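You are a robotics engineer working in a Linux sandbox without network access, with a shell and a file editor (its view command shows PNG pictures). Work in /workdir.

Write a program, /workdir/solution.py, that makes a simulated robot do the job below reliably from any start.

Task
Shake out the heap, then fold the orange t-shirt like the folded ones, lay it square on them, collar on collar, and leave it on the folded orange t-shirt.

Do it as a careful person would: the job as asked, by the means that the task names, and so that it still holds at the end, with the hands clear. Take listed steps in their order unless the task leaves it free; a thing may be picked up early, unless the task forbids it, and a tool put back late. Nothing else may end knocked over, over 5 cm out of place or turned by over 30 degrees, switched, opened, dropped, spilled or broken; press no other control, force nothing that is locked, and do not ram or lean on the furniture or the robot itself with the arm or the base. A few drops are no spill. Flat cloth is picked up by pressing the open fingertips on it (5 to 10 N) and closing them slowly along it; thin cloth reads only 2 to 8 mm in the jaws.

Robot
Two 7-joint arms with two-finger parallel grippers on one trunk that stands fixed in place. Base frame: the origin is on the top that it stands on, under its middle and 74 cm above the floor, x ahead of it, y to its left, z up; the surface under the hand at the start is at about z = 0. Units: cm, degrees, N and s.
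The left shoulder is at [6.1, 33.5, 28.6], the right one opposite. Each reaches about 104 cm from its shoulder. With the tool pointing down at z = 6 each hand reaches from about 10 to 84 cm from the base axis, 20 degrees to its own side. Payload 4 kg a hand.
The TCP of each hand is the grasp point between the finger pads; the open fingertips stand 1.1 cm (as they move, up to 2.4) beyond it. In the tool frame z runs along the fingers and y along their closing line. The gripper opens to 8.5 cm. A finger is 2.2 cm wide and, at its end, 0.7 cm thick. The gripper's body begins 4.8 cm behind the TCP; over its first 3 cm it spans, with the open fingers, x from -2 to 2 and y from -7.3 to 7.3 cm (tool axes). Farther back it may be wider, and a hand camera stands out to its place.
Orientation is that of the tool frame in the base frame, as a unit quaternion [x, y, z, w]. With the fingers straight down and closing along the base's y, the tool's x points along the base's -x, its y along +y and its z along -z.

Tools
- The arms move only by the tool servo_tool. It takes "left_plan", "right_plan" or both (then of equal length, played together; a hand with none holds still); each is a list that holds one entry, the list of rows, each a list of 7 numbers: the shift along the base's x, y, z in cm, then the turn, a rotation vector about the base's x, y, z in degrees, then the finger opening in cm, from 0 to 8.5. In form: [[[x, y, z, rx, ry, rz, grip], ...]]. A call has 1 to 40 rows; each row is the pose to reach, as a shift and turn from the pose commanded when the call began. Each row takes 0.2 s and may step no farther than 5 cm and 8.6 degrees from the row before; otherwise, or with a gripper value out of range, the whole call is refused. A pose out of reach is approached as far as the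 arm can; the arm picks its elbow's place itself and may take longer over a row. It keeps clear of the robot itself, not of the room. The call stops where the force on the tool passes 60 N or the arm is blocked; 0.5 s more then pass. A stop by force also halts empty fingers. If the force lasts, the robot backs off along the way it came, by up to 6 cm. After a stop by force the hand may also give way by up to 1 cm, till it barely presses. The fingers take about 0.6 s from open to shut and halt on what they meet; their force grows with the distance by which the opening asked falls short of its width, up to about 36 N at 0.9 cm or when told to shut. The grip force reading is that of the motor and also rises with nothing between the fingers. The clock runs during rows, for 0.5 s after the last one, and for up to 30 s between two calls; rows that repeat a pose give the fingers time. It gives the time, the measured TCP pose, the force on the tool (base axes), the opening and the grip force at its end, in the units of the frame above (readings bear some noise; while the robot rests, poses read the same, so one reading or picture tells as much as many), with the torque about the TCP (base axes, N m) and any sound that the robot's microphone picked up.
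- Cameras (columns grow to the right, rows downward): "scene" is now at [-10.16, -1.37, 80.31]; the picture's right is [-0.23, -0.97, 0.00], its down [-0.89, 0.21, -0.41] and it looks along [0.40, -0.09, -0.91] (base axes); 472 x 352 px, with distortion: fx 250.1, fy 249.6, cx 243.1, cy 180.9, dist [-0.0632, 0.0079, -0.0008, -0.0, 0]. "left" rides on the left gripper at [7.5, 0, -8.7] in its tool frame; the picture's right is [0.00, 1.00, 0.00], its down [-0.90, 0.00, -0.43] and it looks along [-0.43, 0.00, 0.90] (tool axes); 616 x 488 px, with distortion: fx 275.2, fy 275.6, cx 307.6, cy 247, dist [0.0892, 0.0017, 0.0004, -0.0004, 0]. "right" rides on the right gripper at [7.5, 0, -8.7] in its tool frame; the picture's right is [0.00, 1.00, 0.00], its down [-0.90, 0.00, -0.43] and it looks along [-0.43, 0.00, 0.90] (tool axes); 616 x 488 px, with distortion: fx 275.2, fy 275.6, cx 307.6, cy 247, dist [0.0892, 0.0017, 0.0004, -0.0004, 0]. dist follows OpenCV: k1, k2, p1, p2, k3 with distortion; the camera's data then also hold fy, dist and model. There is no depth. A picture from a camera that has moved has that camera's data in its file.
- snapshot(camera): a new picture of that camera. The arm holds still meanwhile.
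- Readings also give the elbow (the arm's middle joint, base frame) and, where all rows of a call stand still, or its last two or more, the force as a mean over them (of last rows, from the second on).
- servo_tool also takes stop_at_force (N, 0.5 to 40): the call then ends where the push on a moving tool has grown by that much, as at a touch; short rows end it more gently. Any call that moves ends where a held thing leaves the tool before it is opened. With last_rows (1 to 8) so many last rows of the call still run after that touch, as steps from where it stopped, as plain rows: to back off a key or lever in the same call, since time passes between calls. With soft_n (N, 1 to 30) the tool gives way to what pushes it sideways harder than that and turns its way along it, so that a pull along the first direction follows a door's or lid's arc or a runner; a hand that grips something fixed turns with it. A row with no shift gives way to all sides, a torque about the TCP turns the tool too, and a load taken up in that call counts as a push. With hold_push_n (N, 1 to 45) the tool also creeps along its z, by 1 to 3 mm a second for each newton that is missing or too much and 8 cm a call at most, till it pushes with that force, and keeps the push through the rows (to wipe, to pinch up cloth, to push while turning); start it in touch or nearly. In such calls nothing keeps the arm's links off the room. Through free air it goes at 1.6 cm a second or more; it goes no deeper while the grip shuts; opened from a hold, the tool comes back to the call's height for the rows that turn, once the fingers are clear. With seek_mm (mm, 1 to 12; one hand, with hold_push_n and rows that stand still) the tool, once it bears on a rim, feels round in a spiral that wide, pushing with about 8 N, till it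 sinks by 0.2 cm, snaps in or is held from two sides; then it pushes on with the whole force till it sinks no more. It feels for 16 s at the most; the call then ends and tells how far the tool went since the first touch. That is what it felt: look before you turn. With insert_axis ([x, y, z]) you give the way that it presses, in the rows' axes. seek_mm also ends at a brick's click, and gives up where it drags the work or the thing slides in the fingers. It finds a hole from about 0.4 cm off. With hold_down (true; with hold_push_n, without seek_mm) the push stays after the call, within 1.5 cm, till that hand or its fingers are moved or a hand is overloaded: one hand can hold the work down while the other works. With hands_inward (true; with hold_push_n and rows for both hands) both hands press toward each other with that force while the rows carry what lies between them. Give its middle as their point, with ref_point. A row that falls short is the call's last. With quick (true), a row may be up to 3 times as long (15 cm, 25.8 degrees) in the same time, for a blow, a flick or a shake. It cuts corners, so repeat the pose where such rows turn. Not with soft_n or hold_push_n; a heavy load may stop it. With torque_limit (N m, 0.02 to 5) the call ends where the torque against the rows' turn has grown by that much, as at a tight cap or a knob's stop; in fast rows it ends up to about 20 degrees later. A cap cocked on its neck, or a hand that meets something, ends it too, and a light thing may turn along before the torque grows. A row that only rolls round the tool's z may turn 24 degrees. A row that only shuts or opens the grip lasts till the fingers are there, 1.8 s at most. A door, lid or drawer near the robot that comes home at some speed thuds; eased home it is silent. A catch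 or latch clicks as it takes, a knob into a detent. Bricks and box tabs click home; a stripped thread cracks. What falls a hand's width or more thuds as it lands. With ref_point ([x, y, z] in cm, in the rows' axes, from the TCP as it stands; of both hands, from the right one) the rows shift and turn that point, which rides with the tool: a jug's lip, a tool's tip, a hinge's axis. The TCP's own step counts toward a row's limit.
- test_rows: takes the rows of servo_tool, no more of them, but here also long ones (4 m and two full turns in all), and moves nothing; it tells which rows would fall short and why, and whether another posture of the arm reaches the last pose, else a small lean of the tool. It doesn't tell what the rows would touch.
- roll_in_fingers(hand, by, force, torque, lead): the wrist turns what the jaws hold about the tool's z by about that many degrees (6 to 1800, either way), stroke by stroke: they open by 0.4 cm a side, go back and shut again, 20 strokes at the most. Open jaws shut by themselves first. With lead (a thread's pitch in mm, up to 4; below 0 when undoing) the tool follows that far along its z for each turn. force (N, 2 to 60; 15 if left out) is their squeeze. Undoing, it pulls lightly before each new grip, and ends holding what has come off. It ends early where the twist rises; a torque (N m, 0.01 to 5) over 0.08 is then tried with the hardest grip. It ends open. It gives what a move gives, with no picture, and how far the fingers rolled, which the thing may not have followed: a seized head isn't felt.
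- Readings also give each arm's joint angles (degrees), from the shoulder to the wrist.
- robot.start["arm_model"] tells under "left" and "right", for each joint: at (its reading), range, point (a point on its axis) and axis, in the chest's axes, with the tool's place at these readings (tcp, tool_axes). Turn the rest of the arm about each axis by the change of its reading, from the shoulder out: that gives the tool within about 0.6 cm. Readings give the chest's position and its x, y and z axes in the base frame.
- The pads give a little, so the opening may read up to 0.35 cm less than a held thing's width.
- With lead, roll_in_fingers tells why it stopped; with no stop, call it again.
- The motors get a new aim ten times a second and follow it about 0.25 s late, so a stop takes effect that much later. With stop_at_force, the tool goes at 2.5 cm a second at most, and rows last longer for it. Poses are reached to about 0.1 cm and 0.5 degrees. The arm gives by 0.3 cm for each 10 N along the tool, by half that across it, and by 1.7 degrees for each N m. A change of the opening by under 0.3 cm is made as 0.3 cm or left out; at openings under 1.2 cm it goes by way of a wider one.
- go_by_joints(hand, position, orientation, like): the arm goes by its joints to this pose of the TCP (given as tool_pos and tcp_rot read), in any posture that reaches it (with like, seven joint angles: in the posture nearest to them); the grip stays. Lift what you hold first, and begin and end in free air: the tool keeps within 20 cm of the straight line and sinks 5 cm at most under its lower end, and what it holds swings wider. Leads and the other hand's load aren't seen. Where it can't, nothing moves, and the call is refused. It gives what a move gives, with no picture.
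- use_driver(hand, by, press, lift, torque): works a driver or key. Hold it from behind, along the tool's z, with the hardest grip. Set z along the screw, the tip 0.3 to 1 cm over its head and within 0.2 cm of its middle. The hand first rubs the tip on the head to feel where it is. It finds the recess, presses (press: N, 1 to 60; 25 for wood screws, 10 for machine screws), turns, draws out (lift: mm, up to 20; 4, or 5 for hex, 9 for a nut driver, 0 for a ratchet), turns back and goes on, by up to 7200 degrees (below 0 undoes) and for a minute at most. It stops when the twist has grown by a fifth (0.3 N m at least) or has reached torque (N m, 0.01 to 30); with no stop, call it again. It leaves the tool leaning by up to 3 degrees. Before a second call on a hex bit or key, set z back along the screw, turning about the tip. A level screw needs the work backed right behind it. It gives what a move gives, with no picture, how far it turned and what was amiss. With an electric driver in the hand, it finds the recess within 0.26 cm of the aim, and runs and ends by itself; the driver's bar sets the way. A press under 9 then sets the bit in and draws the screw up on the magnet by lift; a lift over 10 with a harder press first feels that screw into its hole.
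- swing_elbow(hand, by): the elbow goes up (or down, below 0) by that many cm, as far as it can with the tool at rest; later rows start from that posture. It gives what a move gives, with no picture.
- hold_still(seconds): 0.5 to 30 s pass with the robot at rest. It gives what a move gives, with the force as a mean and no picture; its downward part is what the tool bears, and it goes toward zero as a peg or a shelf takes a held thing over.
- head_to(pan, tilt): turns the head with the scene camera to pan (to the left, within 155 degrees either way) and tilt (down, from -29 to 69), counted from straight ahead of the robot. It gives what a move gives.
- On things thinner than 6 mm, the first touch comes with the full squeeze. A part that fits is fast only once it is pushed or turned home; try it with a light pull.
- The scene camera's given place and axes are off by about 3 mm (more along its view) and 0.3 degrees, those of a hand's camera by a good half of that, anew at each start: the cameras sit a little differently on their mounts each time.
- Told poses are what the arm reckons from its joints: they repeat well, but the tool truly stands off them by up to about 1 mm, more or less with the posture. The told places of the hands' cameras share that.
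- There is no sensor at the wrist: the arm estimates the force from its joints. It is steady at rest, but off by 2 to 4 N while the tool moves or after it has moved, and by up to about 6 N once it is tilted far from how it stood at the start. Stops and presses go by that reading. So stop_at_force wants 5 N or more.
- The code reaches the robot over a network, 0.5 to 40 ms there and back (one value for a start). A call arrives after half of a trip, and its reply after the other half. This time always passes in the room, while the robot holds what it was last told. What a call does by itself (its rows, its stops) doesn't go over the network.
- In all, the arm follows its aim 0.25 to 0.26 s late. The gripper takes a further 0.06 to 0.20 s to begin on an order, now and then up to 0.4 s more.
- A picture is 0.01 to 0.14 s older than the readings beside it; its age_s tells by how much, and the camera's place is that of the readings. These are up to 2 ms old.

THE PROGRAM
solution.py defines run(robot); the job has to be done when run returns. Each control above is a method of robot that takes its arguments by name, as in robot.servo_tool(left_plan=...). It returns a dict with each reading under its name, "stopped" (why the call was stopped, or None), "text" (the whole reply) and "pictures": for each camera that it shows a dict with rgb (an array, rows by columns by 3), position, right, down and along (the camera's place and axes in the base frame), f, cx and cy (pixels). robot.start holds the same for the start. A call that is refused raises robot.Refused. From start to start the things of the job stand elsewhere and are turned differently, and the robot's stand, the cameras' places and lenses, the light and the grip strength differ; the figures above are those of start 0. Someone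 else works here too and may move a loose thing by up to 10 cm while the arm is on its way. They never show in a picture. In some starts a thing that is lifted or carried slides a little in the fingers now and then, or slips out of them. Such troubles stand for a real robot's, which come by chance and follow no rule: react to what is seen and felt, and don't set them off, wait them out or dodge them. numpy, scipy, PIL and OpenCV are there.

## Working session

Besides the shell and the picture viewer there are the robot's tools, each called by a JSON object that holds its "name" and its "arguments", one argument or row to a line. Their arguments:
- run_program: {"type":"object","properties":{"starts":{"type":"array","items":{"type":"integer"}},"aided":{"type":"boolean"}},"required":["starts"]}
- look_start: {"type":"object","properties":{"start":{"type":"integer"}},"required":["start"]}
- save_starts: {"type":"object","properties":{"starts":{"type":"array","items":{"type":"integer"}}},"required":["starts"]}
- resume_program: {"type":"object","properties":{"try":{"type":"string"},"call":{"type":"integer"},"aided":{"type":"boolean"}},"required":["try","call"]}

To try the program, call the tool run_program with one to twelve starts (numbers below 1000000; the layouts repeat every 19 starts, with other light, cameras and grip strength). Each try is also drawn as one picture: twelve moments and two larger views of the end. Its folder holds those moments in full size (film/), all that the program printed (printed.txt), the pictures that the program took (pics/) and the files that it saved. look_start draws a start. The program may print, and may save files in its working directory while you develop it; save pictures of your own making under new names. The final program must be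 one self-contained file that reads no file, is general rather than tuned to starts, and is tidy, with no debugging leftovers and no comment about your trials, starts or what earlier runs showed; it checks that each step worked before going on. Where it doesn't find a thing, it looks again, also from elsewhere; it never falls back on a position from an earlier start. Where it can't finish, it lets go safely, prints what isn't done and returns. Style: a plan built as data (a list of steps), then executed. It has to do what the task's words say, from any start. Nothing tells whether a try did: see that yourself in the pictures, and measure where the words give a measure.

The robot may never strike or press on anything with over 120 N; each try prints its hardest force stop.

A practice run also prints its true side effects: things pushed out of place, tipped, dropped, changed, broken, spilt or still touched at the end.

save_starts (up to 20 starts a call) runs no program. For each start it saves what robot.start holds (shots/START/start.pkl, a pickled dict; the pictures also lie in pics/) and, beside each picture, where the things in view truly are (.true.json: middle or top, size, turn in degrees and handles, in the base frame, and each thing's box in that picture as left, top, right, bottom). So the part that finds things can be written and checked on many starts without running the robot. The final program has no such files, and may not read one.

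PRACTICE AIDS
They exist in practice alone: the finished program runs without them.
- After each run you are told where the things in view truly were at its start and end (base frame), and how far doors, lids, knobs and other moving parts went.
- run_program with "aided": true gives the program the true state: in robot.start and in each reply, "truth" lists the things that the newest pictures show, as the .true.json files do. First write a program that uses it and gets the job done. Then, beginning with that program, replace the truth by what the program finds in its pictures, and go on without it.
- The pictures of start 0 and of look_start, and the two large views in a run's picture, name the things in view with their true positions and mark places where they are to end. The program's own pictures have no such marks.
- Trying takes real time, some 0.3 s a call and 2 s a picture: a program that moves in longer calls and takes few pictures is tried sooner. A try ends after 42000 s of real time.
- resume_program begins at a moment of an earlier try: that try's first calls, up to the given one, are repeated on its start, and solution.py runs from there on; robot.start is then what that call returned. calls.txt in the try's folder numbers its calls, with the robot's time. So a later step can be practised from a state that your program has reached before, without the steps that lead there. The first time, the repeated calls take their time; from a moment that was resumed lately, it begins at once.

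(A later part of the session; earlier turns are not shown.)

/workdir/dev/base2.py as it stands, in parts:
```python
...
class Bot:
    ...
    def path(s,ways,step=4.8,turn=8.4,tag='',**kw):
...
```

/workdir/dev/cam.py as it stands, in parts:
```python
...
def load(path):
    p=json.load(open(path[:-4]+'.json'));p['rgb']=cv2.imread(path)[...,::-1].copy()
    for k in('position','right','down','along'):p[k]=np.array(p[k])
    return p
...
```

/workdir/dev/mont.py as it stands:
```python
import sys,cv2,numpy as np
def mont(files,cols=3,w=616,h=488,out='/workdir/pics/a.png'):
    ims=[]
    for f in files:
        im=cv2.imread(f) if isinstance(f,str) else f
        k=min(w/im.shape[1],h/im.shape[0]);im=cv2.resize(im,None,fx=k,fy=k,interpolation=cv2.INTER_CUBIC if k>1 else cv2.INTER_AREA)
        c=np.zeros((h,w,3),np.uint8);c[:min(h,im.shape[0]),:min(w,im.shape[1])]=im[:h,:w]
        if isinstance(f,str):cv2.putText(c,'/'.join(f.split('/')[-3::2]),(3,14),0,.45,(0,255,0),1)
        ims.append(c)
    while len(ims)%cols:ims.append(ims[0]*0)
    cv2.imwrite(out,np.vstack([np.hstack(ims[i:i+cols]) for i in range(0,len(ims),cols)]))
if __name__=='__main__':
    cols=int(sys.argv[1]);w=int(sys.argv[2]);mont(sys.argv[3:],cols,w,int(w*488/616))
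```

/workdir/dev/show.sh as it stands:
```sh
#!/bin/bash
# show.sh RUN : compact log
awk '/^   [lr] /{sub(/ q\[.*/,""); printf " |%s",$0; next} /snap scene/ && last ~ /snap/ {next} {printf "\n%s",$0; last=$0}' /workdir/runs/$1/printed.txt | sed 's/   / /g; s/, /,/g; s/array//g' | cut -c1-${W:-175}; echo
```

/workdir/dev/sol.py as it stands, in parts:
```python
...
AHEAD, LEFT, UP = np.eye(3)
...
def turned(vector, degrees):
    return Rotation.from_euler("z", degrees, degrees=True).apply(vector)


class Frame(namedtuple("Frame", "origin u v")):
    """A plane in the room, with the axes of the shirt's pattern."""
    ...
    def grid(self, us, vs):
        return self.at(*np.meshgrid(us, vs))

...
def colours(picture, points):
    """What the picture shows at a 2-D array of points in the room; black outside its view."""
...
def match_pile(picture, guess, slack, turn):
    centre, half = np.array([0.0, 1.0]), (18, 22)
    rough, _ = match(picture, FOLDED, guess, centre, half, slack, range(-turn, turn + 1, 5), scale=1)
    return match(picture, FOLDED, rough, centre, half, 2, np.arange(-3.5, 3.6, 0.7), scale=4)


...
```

```bash
cd /workdir; ls runs/011_start14 runs/011_start14/pics | head -80; W=200 dev/show.sh 011_start14 | tail -75
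```

```text
runs/011_start14:
calls.txt
film
film.png
pics
printed.txt
solution.py

runs/011_start14/pics:
000_left.json
000_left.png
000_right.json
000_right.png
000_scene.json
000_scene.png
006_scene.json
006_scene.png
009_right.json
009_right.png
011_left.json
011_left.png
012_right.json
012_right.png
013_scene.json
013_scene.png
016_left.json
016_left.png
019_left.json
019_left.png
029_right.json
029_right.png
030_scene.json
030_scene.png
033_right.json
033_right.png
034_scene.json
034_scene.png
040_scene.json
040_scene.png
043_scene.json
043_scene.png
049_right.json
049_right.png
057_scene.json
057_scene.png
060_scene.json
060_scene.png
063_scene.json
063_scene.png
066_scene.json
066_scene.png
072_scene.json
072_scene.png
073_left.json
073_left.png
074_right.json
074_right.png
084_scene.json
084_scene.png
085_left.json
085_left.png
098_scene.json
098_scene.png
101_scene.json
101_scene.png
107_right.json
107_right.png
108_scene.json
108_scene.png
push {'left': 7.2}
[125s sim 27.6] 3 rows | l [16.8,35.3,2.9] F[1.9,-3.2,3.3] gap 0.58 | r [42.0,-42.0,42.0] F[-1.2,-0.8,1.7] gap 8.53
== take it by both sleeves
[327s sim 32.2] 20 rows | l [42.1,8.0,95.1] F[0.3,0.9,-3.4] gap 0.36 | r [59.0,-10.9,27.9] F[1.9,2.9,0.1] gap 8.53
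[376s sim ] snap right  T [[48.2,14.8,21.7],[42.6,3.0,44.0],[44.2,7.4,95.6],[43.8,3.7,31.7]] [40.4,10.9,66.6] 0.07
tip [50.95,10.12,23.0]
[425s sim 35.3] 2 rows | l [42.1,8.0,95.1] F[0.1,1.5,-3.3] gap 0.36 | r [46.6,-6.9,29.0] F[1.2,1.7,1.2] gap 8.53
[427s sim ] snap right  T [[49.7,13.5,21.6],[42.2,2.6,44.1],[44.2,7.4,95.6],[43.4,3.2,31.8]] [40.1,10.5,66.6] 0.07
tip [50.86,9.95,23.0]
tip [49.18,10.32,21.77]
[573s sim 40.0] 10 rows | l [42.1,8.0,95.1] F[-0.3,1.7,-3.4] gap 0.36 | r [49.1,10.6,23.2] F[1.3,3.6,1.1] gap 0.36
[674s sim 43.4] 14 rows | l [49.5,39.4,73.3] F[-0.8,0.0,-1.2] gap 0.36 | r [49.4,-31.4,73.2] F[-0.8,1.0,0.3] gap 0.36
[676s sim ] snap scene  T [[52.9,-30.9,72.5],[52.4,-2.5,38.8],[51.4,39.2,72.2],[51.4,-6.2,25.6]] [52.8,27.3,42.8] 0.18
sag 11.53 69.86
[706s sim 44.5] 3 rows | l [49.6,41.8,73.2] F[-0.3,-0.6,-1.0] gap 0.36 | r [49.5,-33.9,73.2] F[-0.6,2.8,0.6] gap 0.36
[707s sim ] snap scene  T [[53.0,-33.5,72.5],[51.2,-1.9,41.8],[51.5,41.7,72.2],[51.4,-6.2,27.8]] [52.9,27.7,43.7] 0.16
sag 4.3 74.94
fits [(0.89,[[31,8],[-25,-46]],-1),(0.87,[[34,6],[-27,-46]],-1),(0.81,[[30,9],[-23,-47]],1),(0.8,[[33,6],[-28,-46]],1),(0.76,[[-30,9],[23,-47]],1)]
hold {'left': ([31.25, 8.  ]),'right': ([-24.75,-46.25])} 0.89
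[850s sim 49.5] 19 rows | l [19.1,46.0,9.9] F[0.5,-2.9,-1.5] gap 0.32 | r [19.8,-30.2,9.5] F[-0.9,3.2,2.0] gap 0.36
[980s sim 53.4] 10 rows | l [19.1,46.1,10.0] F[0.2,-1.8,-2.0] gap 0.32 | r [48.0,-5.1,26.0] F[-0.9,1.6,0.6] gap 4.46
[982s sim ] snap right  T [[18.3,-28.4,0.2],[38.0,1.9,1.4],[19.2,45.7,7.8],[48.6,-3.4,0.1]] [38.3,31.0,0.2] 0.48
corner [47.75,-4.27,0.0] expected [48.0,-5.02,0.0] [0.91,-0.4,0.0]
[1074s sim 55.1] 6 rows | l [19.1,46.1,10.0] F[0.2,-1.8,-1.8] gap 0.32 | r [47.8,-4.3,2.4] F[-1.5,-0.5,8.2] gap 4.57
push {'right': 7.6}
[1140s sim 56.2] 3 rows | l [19.1,46.1,10.0] F[0.2,-1.7,-1.9] gap 0.32 | r [47.8,-4.2,2.6] F[-2.4,0.2,6.4] gap 0.4
[1360s sim 60.6] 15 rows | l [49.6,33.4,73.3] F[-0.6,0.5,-1.5] gap 0.32 | r [49.5,-25.4,73.2] F[-1.1,0.4,-0.9] gap 0.36
[1362s sim ] snap scene  T [[51.5,-18.6,17.4],[49.2,28.1,19.4],[51.5,33.1,72.3],[52.1,-24.8,72.5]] [59.6,6.0,56.6] 0.18
sag 9.7 57.92
[1391s sim 61.8] 3 rows | l [49.6,35.5,73.4] F[0.3,-1.1,-1.5] gap 0.32 | r [49.5,-27.6,73.2] F[-0.1,3.4,0.3] gap 0.36
[1393s sim ] snap scene  T [[51.3,-18.7,18.1],[50.5,27.9,20.1],[51.5,35.2,72.4],[52.2,-27.1,72.5]] [56.8,6.1,58.8] 0.14
sag 5.06 62.25
[1420s sim 62.9] 3 rows | l [49.6,36.0,73.4] F[0.5,-0.7,-2.0] gap 0.32 | r [49.5,-28.1,73.2] F[-0.7,3.4,0.5] gap 0.36
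[1421s sim ] snap scene  T [[51.4,-18.7,18.3],[50.8,27.8,20.3],[51.5,35.8,72.4],[52.2,-27.7,72.5]] [56.4,6.1,59.6] 0.12
sag 3.22 63.34
fits [(0.93,[[32,5],[-35,4]],1),(0.93,[[32,5],[-35,4]],-1),(0.92,[[33,5],[-34,5]],1),(0.92,[[33,5],[-34,5]],-1),(0.92,[[33,4],[-33,5]],1)]
hold {'left': ([32.5, 5. ]),'right': ([-34.75,4.25])} 0.93
== shake it out
[1518s sim 66.8] 15 rows | l [49.6,36.1,73.4] F[-0.5,0.4,-2.0] gap 0.32 | r [49.5,-28.1,73.3] F[-2.4,0.7,-0.6] gap 0.36
[1519s sim ] snap scene  T [[48.5,-18.6,18.5],[51.3,27.8,20.3],[51.5,35.9,72.3],[52.2,-27.7,72.6]] [56.0,5.9,59.1] 0.14
== lay it open
[1625s sim 71.4] 20 rows | l [23.1,40.3,6.8] F[2.1,-1.2,-1.6] gap 0.32 | r [23.6,-24.5,8.0] F[0.5,1.7,2.4] gap 0.36
== take it by its middle
[1665s sim 76.2] 15 rows | l [45.1,30.6,24.0] F[0.5,-0.7,-1.3] gap 4.46 | r [44.6,-13.4,23.9] F[-1.9,0.1,2.0] gap 4.57
[1667s sim ] snap scene  T [[72.9,-16.8,0.8],[72.4,32.1,0.1],[23.2,41.9,1.3],[24.0,-24.9,1.6]] [36.1,9.3,0.6] 0.75
[1668s sim ] snap left  T [[72.9,-16.8,0.8],[72.4,32.1,0.1],[23.2,41.9,1.3],[24.0,-24.9,1.6]] [36.1,9.3,0.6] 0.75
middle left [40.67,29.65,0.0] 0.91
[1669s sim ] snap right  T [[72.9,-16.8,0.8],[72.4,32.1,0.1],[23.2,41.9,1.3],[24.0,-24.9,1.6]] [36.1,9.3,0.6] 0.75
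middle right [40.69,-13.86,0.0] 0.79
[1686s sim 78.1] 5 rows | l [40.7,29.7,2.4] F[-1.2,-0.3,9.1] gap 4.54 | r [40.7,-13.9,2.4] F[1.0,-1.4,10.4] gap 4.61
push {'left': 10.4,'right': 8.4}
[1725s sim 79.7] 3 rows | l [40.8,29.6,2.7] F[0.0,-2.1,4.5] gap 0.47 | r [40.7,-13.8,2.6] F[-2.3,-0.4,6.1] gap 0.4
== lay it down doubled
[1888s sim 86.1] 25 rows | l [52.3,12.4,4.4] F[-0.2,-1.7,-1.8] gap 0.4 | r [52.2,-31.7,8.0] F[-1.1,1.7,1.4] gap 0.36
== take it along one side
[1934s sim 90.7] 13 rows | l [28.7,3.1,42.2] F[1.1,-0.6,-1.4] gap 8.53 | r [42.0,-42.0,41.9] F[-1.0,-0.5,0.8] gap 8.53
[1936s sim ] snap scene  T [[25.4,-30.4,0.7],[25.9,7.9,0.1],[34.2,16.0,0.1],[29.6,-37.6,6.7]] [18.0,-10.9,0.2] 0.49
[1936s sim ] snap left  T [[25.4,-30.4,0.7],[25.9,7.9,0.1],[34.2,16.0,0.1],[29.6,-37.6,6.7]] [18.0,-10.9,0.2] 0.49
doubled [35.6,-10.22,0.3] [-0.03,1.0,0.0] expected [34.2,-9.62,0.3] 0.73
[1945s sim 94.8] 11 rows | l [25.8,3.2,14.1] F[0.5,0.5,-0.9] gap 4.54 | r [48.5,3.8,14.2] F[-0.2,0.6,1.5] gap 4.54
[1964s sim 96.1] 4 rows | l [25.8,3.2,2.6] F[-1.0,1.6,14.7] gap 4.64 | r [48.6,3.8,2.6] F[-1.8,-1.3,8.9] gap 4.61
push {'left': 15.6,'right': 7.4}
[1988s sim 96.8] 1 rows | l [25.8,3.2,2.6] F[-0.1,0.5,6.8] gap 4.61 | r [48.6,3.8,2.6] F[-1.6,-1.3,8.6] gap 4.61
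push {'left': 7.7,'right': 7.1}
[2091s sim 98.0] 3 rows | l [25.8,3.1,2.9] F[1.4,0.1,2.4] gap 0.68 | r [48.6,3.9,2.9] F[0.2,-0.4,6.2] gap 0.76
== fold it onto the pile
[2285s sim 102.2] 15 rows | l [35.3,-18.9,59.2] F[2.8,-0.9,-1.7] gap 0.47 | r [57.5,-18.0,59.0] F[-1.0,0.7,0.3] gap 0.47
[2288s sim ] snap scene  T [[32.6,-18.4,20.2],[34.1,-20.5,48.2],[42.0,-17.4,38.5],[42.8,-20.1,10.2]] [28.7,-23.8,45.0] 0.07
[2442s sim 106.4] 18 rows | l [36.0,-22.8,7.4] F[0.7,-2.5,0.3] gap 0.47 | r [58.7,-20.0,7.3] F[0.2,-0.2,6.0] gap 0.47
[2444s sim ] snap scene  T [[35.0,-36.4,4.1],[35.2,-30.5,4.8],[44.6,-40.8,4.9],[42.7,-26.2,4.0]] [30.3,-36.4,4.1] 0.27
[2579s sim 109.9] 5 rows | l [35.5,-19.8,16.2] F[0.3,0.1,-1.6] gap 3.96 | r [58.1,-17.1,16.0] F[-0.9,0.9,-0.6] gap 4.0
== check it
[2589s sim 112.9] 12 rows | l [42.0,42.0,42.0] F[-0.5,0.5,0.1] gap 8.5 | r [40.5,-34.5,40.0] F[-0.7,0.4,0.0] gap 8.53
[2591s sim ] snap right  T [[35.0,-36.5,4.1],[35.2,-30.7,4.9],[44.6,-40.9,4.9],[42.7,-26.2,4.0]] [30.3,-36.5,4.1] 0.27
```

```bash
cd /workdir; python3 dev/mont.py 4 400 runs/011_start14/pics/{016_left,043_scene,049_right,063_scene,072_scene,073_left,074_right,084_scene,085_left,098_scene,101_scene,107_right}.png
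```

```text
(no output)
```

View /workdir/pics/a.png

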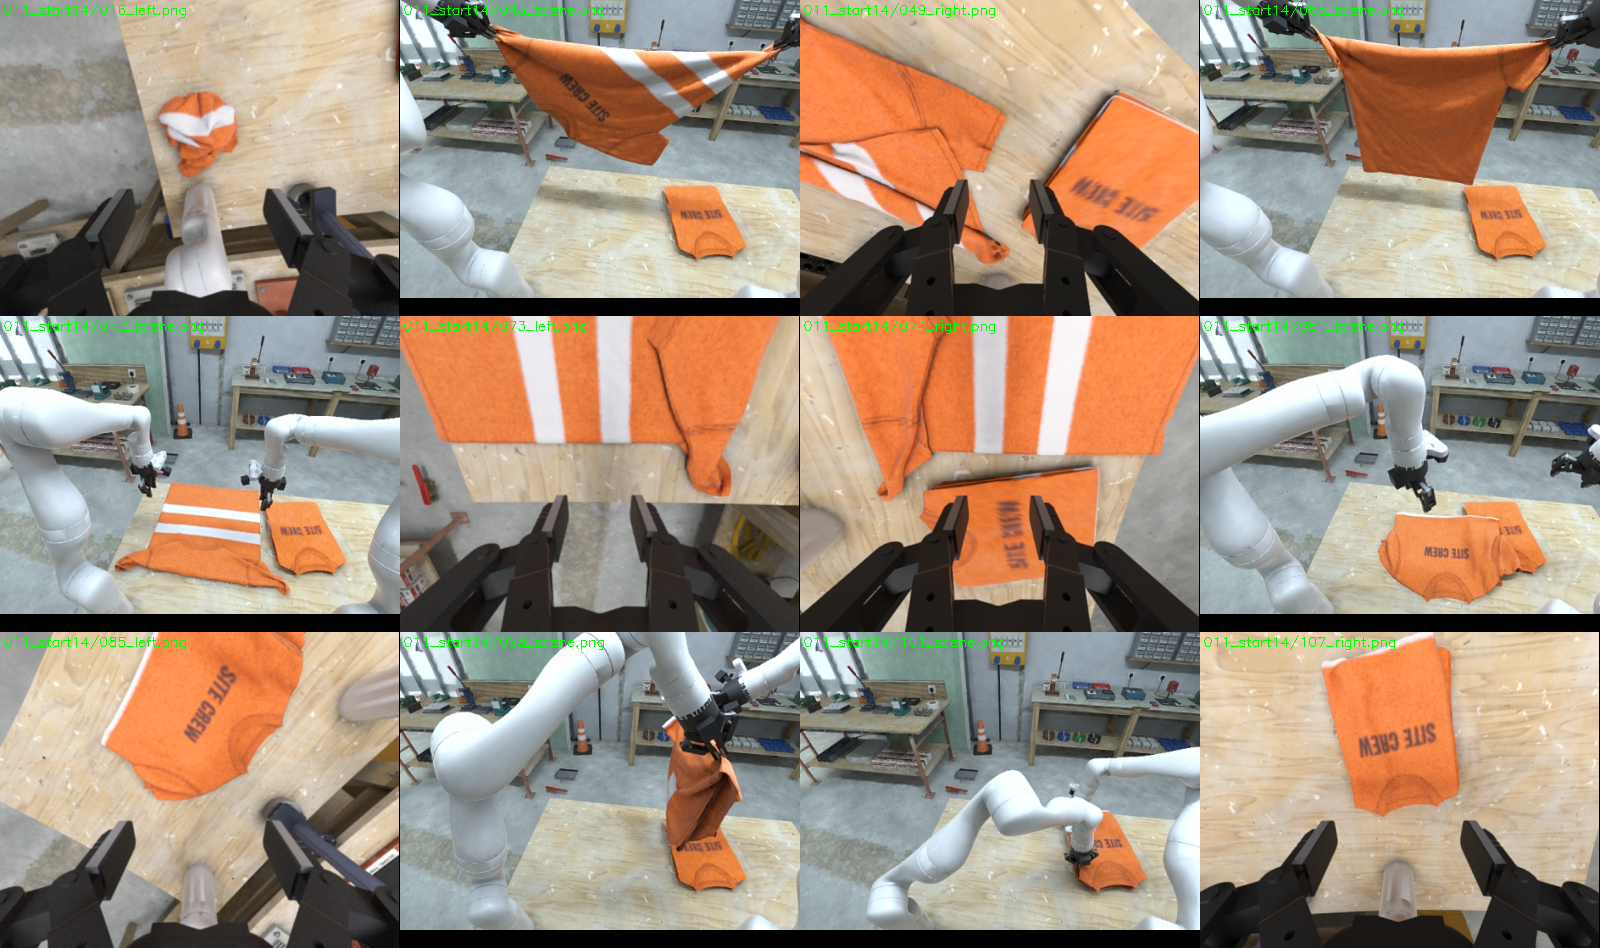

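```bash
cd /workdir; ls runs/011_start4/pics/*.png | xargs -n1 basename | tr '\n' ' '; python3 dev/mont.py 4 400 $(ls runs/011_start4/pics/*.png | tail -12)
```

```text
000_left.png 000_right.png 000_scene.png 006_scene.png 009_right.png 011_left.png 012_right.png 013_scene.png 016_left.png 019_left.png 029_right.png 030_scene.png 034_right.png 035_scene.png 038_right.png 039_scene.png 045_scene.png 051_right.png 061_scene.png 064_scene.png 067_scene.png 070_scene.png 076_scene.png 077_left.png 078_right.png 089_scene.png 090_left.png 
```

View /workdir/pics/a.png

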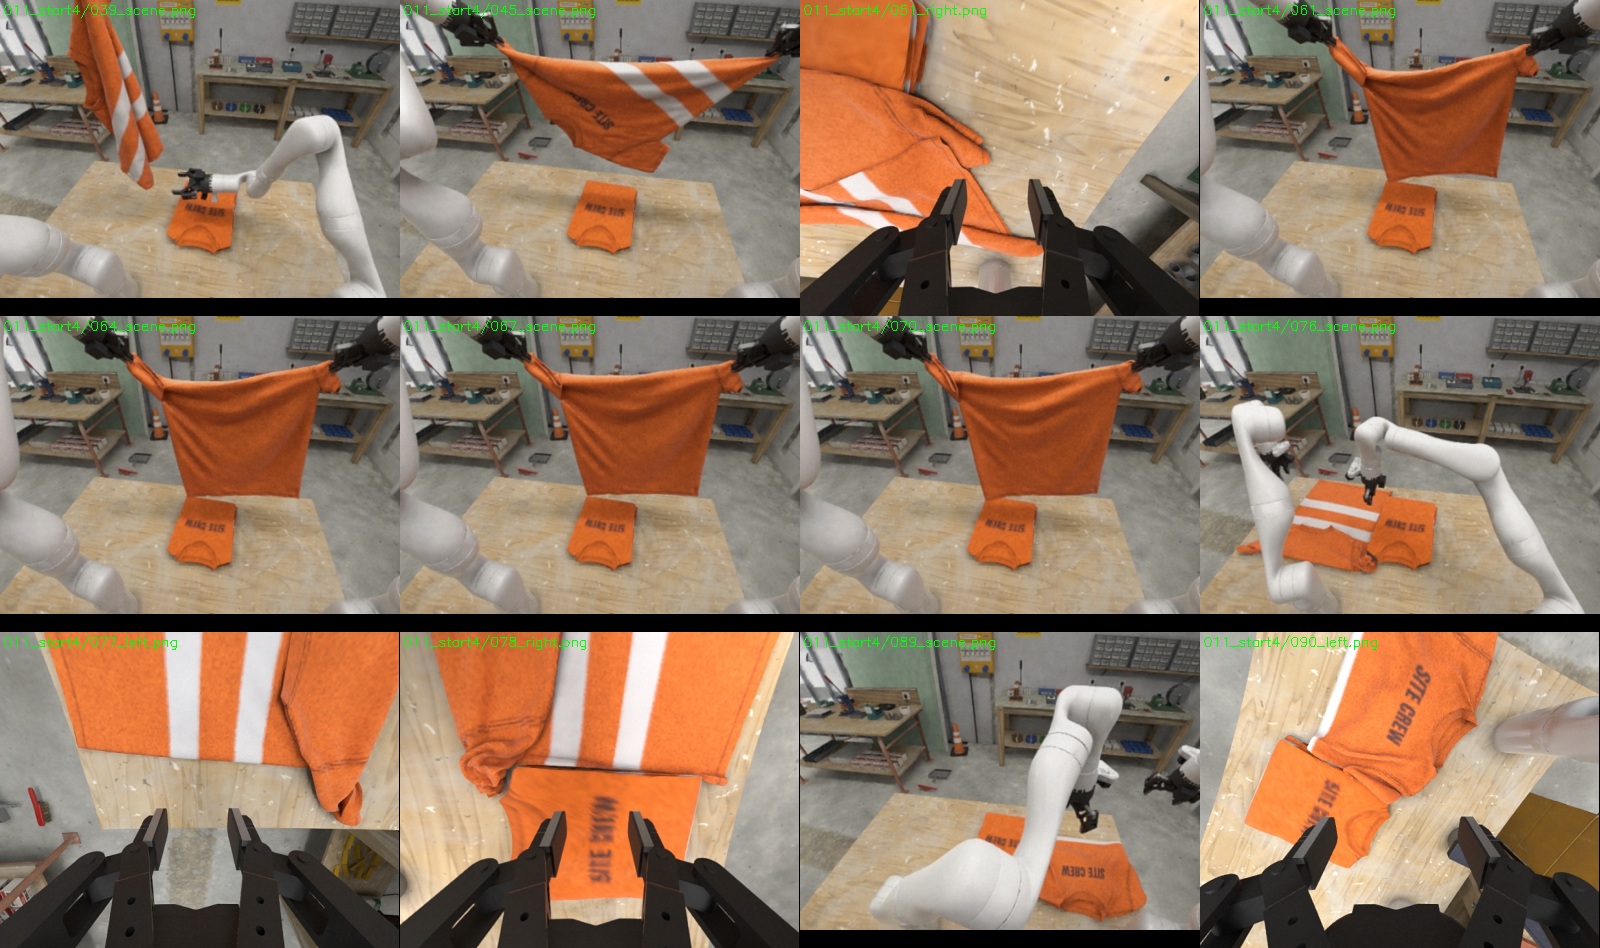

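```bash
cd /workdir; cp dev/sol.py dev/old/sol_011.py
cat dev/cam.py dev/mont.py; cat > /tmp/v.py <<'E'
import sys;sys.path.insert(0,'/workdir/dev')
import cam,sol,mont,numpy as np,cv2
from sol import *
def top(f,fr,S=8):
    p=cam.load(f);return colours(p,fr.grid(np.arange(30,-30,-1/S),np.arange(-24,24,1/S))).astype(np.uint8)[...,::-1].copy()
def F(o,d):u=turned(LEFT,d);return Frame(np.array(o,float),u,turned(u,90))
R='/workdir/runs/'
p=cam.load(R+'011_start14/pics/009_right.png');pile,s=match_pile(p,F([46,-34,3.7],9),12,10);print(pile,s)
ims=[top(R+'011_start14/pics/009_right.png',pile),top(R+'011_start14/pics/107_right.png',pile._replace(origin=pile.origin+UP)),top(R+'011_start14/pics/085_left.png',F([35.6,-10.22,.3],1.7)),top(R+'011_start4/pics/090_left.png',F([34.46,-25.1,.3],-3))]
for im in ims:
    cv2.rectangle(im,(int((30-13.75)*8),int((24-17.3)*8)),(int(43.75*8),43*8),(255,0,0),1);cv2.rectangle(im,(int((30-10.3)*8),int((24-2.3)*8)),(int(40.3*8),int(26.3*8)),(255,0,0),1)
mont.mont(ims,2,480*1,384)
E
python3 /tmp/v.py
```

```text
import numpy as np,cv2,json
def project(p,P):
    P=np.asarray(P,float);d=P-np.asarray(p['position'])
    z=d@np.asarray(p['along']);x=d@np.asarray(p['right'])/z;y=d@np.asarray(p['down'])/z
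    k1,k2,p1,p2,k3=p['dist'];r=x*x+y*y;g=1+k1*r+k2*r*r+k3*r**3
    u=x*g+2*p1*x*y+p2*(r+2*x*x);v=y*g+p1*(r+2*y*y)+2*p2*x*y
    uv=np.stack([u*p['f']+p['cx'],v*p['fy']+p['cy']],-1)
    uv[(z<1)|(r>3)]=-1e4
    return uv
def top(p,x0=-30,x1=80,y0=-90,y1=120,s=4,z=0):
    X,Y=np.meshgrid(np.arange(x1,x0,-1/s),np.arange(y1,y0,-1/s),indexing='ij')
    uv=project(p,np.stack([X,Y,X*0+z],-1)).astype(np.float32)
    return cv2.remap(p['rgb'],uv[...,0],uv[...,1],cv2.INTER_CUBIC)
def grid(im,x1,y1,s,step=10):
    im=im.copy()
    H,W=im.shape[:2]
    for x in range(-200,200,step):
        r=int((x1-x)*s)
        if 0<=r<H:
            im[r,::4]=(0,0,255);cv2.putText(im,str(x),(0,r),0,.35,(0,255,255),1)
    for y in range(-200,200,step):
        c=int((y1-y)*s)
        if 0<=c<W:
            im[::4,c]=(0,0,255);cv2.putText(im,str(y),(c,10),0,.35,(0,255,255),1)
    return im
def load(path):
    p=json.load(open(path[:-4]+'.json'));p['rgb']=cv2.imread(path)[...,::-1].copy()
    for k in('position','right','down','along'):p[k]=np.array(p[k])
    return p
def save(n,im):cv2.imwrite(n,im[...,::-1])
import sys,cv2,numpy as np
def mont(files,cols=3,w=616,h=488,out='/workdir/pics/a.png'):
    ims=[]
    for f in files:
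        im=cv2.imread(f) if isinstance(f,str) else f
        k=min(w/im.shape[1],h/im.shape[0]);im=cv2.resize(im,None,fx=k,fy=k,interpolation=cv2.INTER_CUBIC if k>1 else cv2.INTER_AREA)
        c=np.zeros((h,w,3),np.uint8);c[:min(h,im.shape[0]),:min(w,im.shape[1])]=im[:h,:w]
        if isinstance(f,str):cv2.putText(c,'/'.join(f.split('/')[-3::2]),(3,14),0,.45,(0,255,0),1)
        ims.append(c)
    while len(ims)%cols:ims.append(ims[0]*0)
    cv2.imwrite(out,np.vstack([np.hstack(ims[i:i+cols]) for i in range(0,len(ims),cols)]))
if __name__=='__main__':
    cols=int(sys.argv[1]);w=int(sys.argv[2]);mont(sys.argv[3:],cols,w,int(w*488/616))
Frame(origin=array([ 47.3211636 , -34.31248019,   3.7       ]), u=array([-0.1443562 ,  0.98952579,  0.        ]), v=array([-0.98952579, -0.1443562 ,  0.        ])) 0.9325286746025085
```

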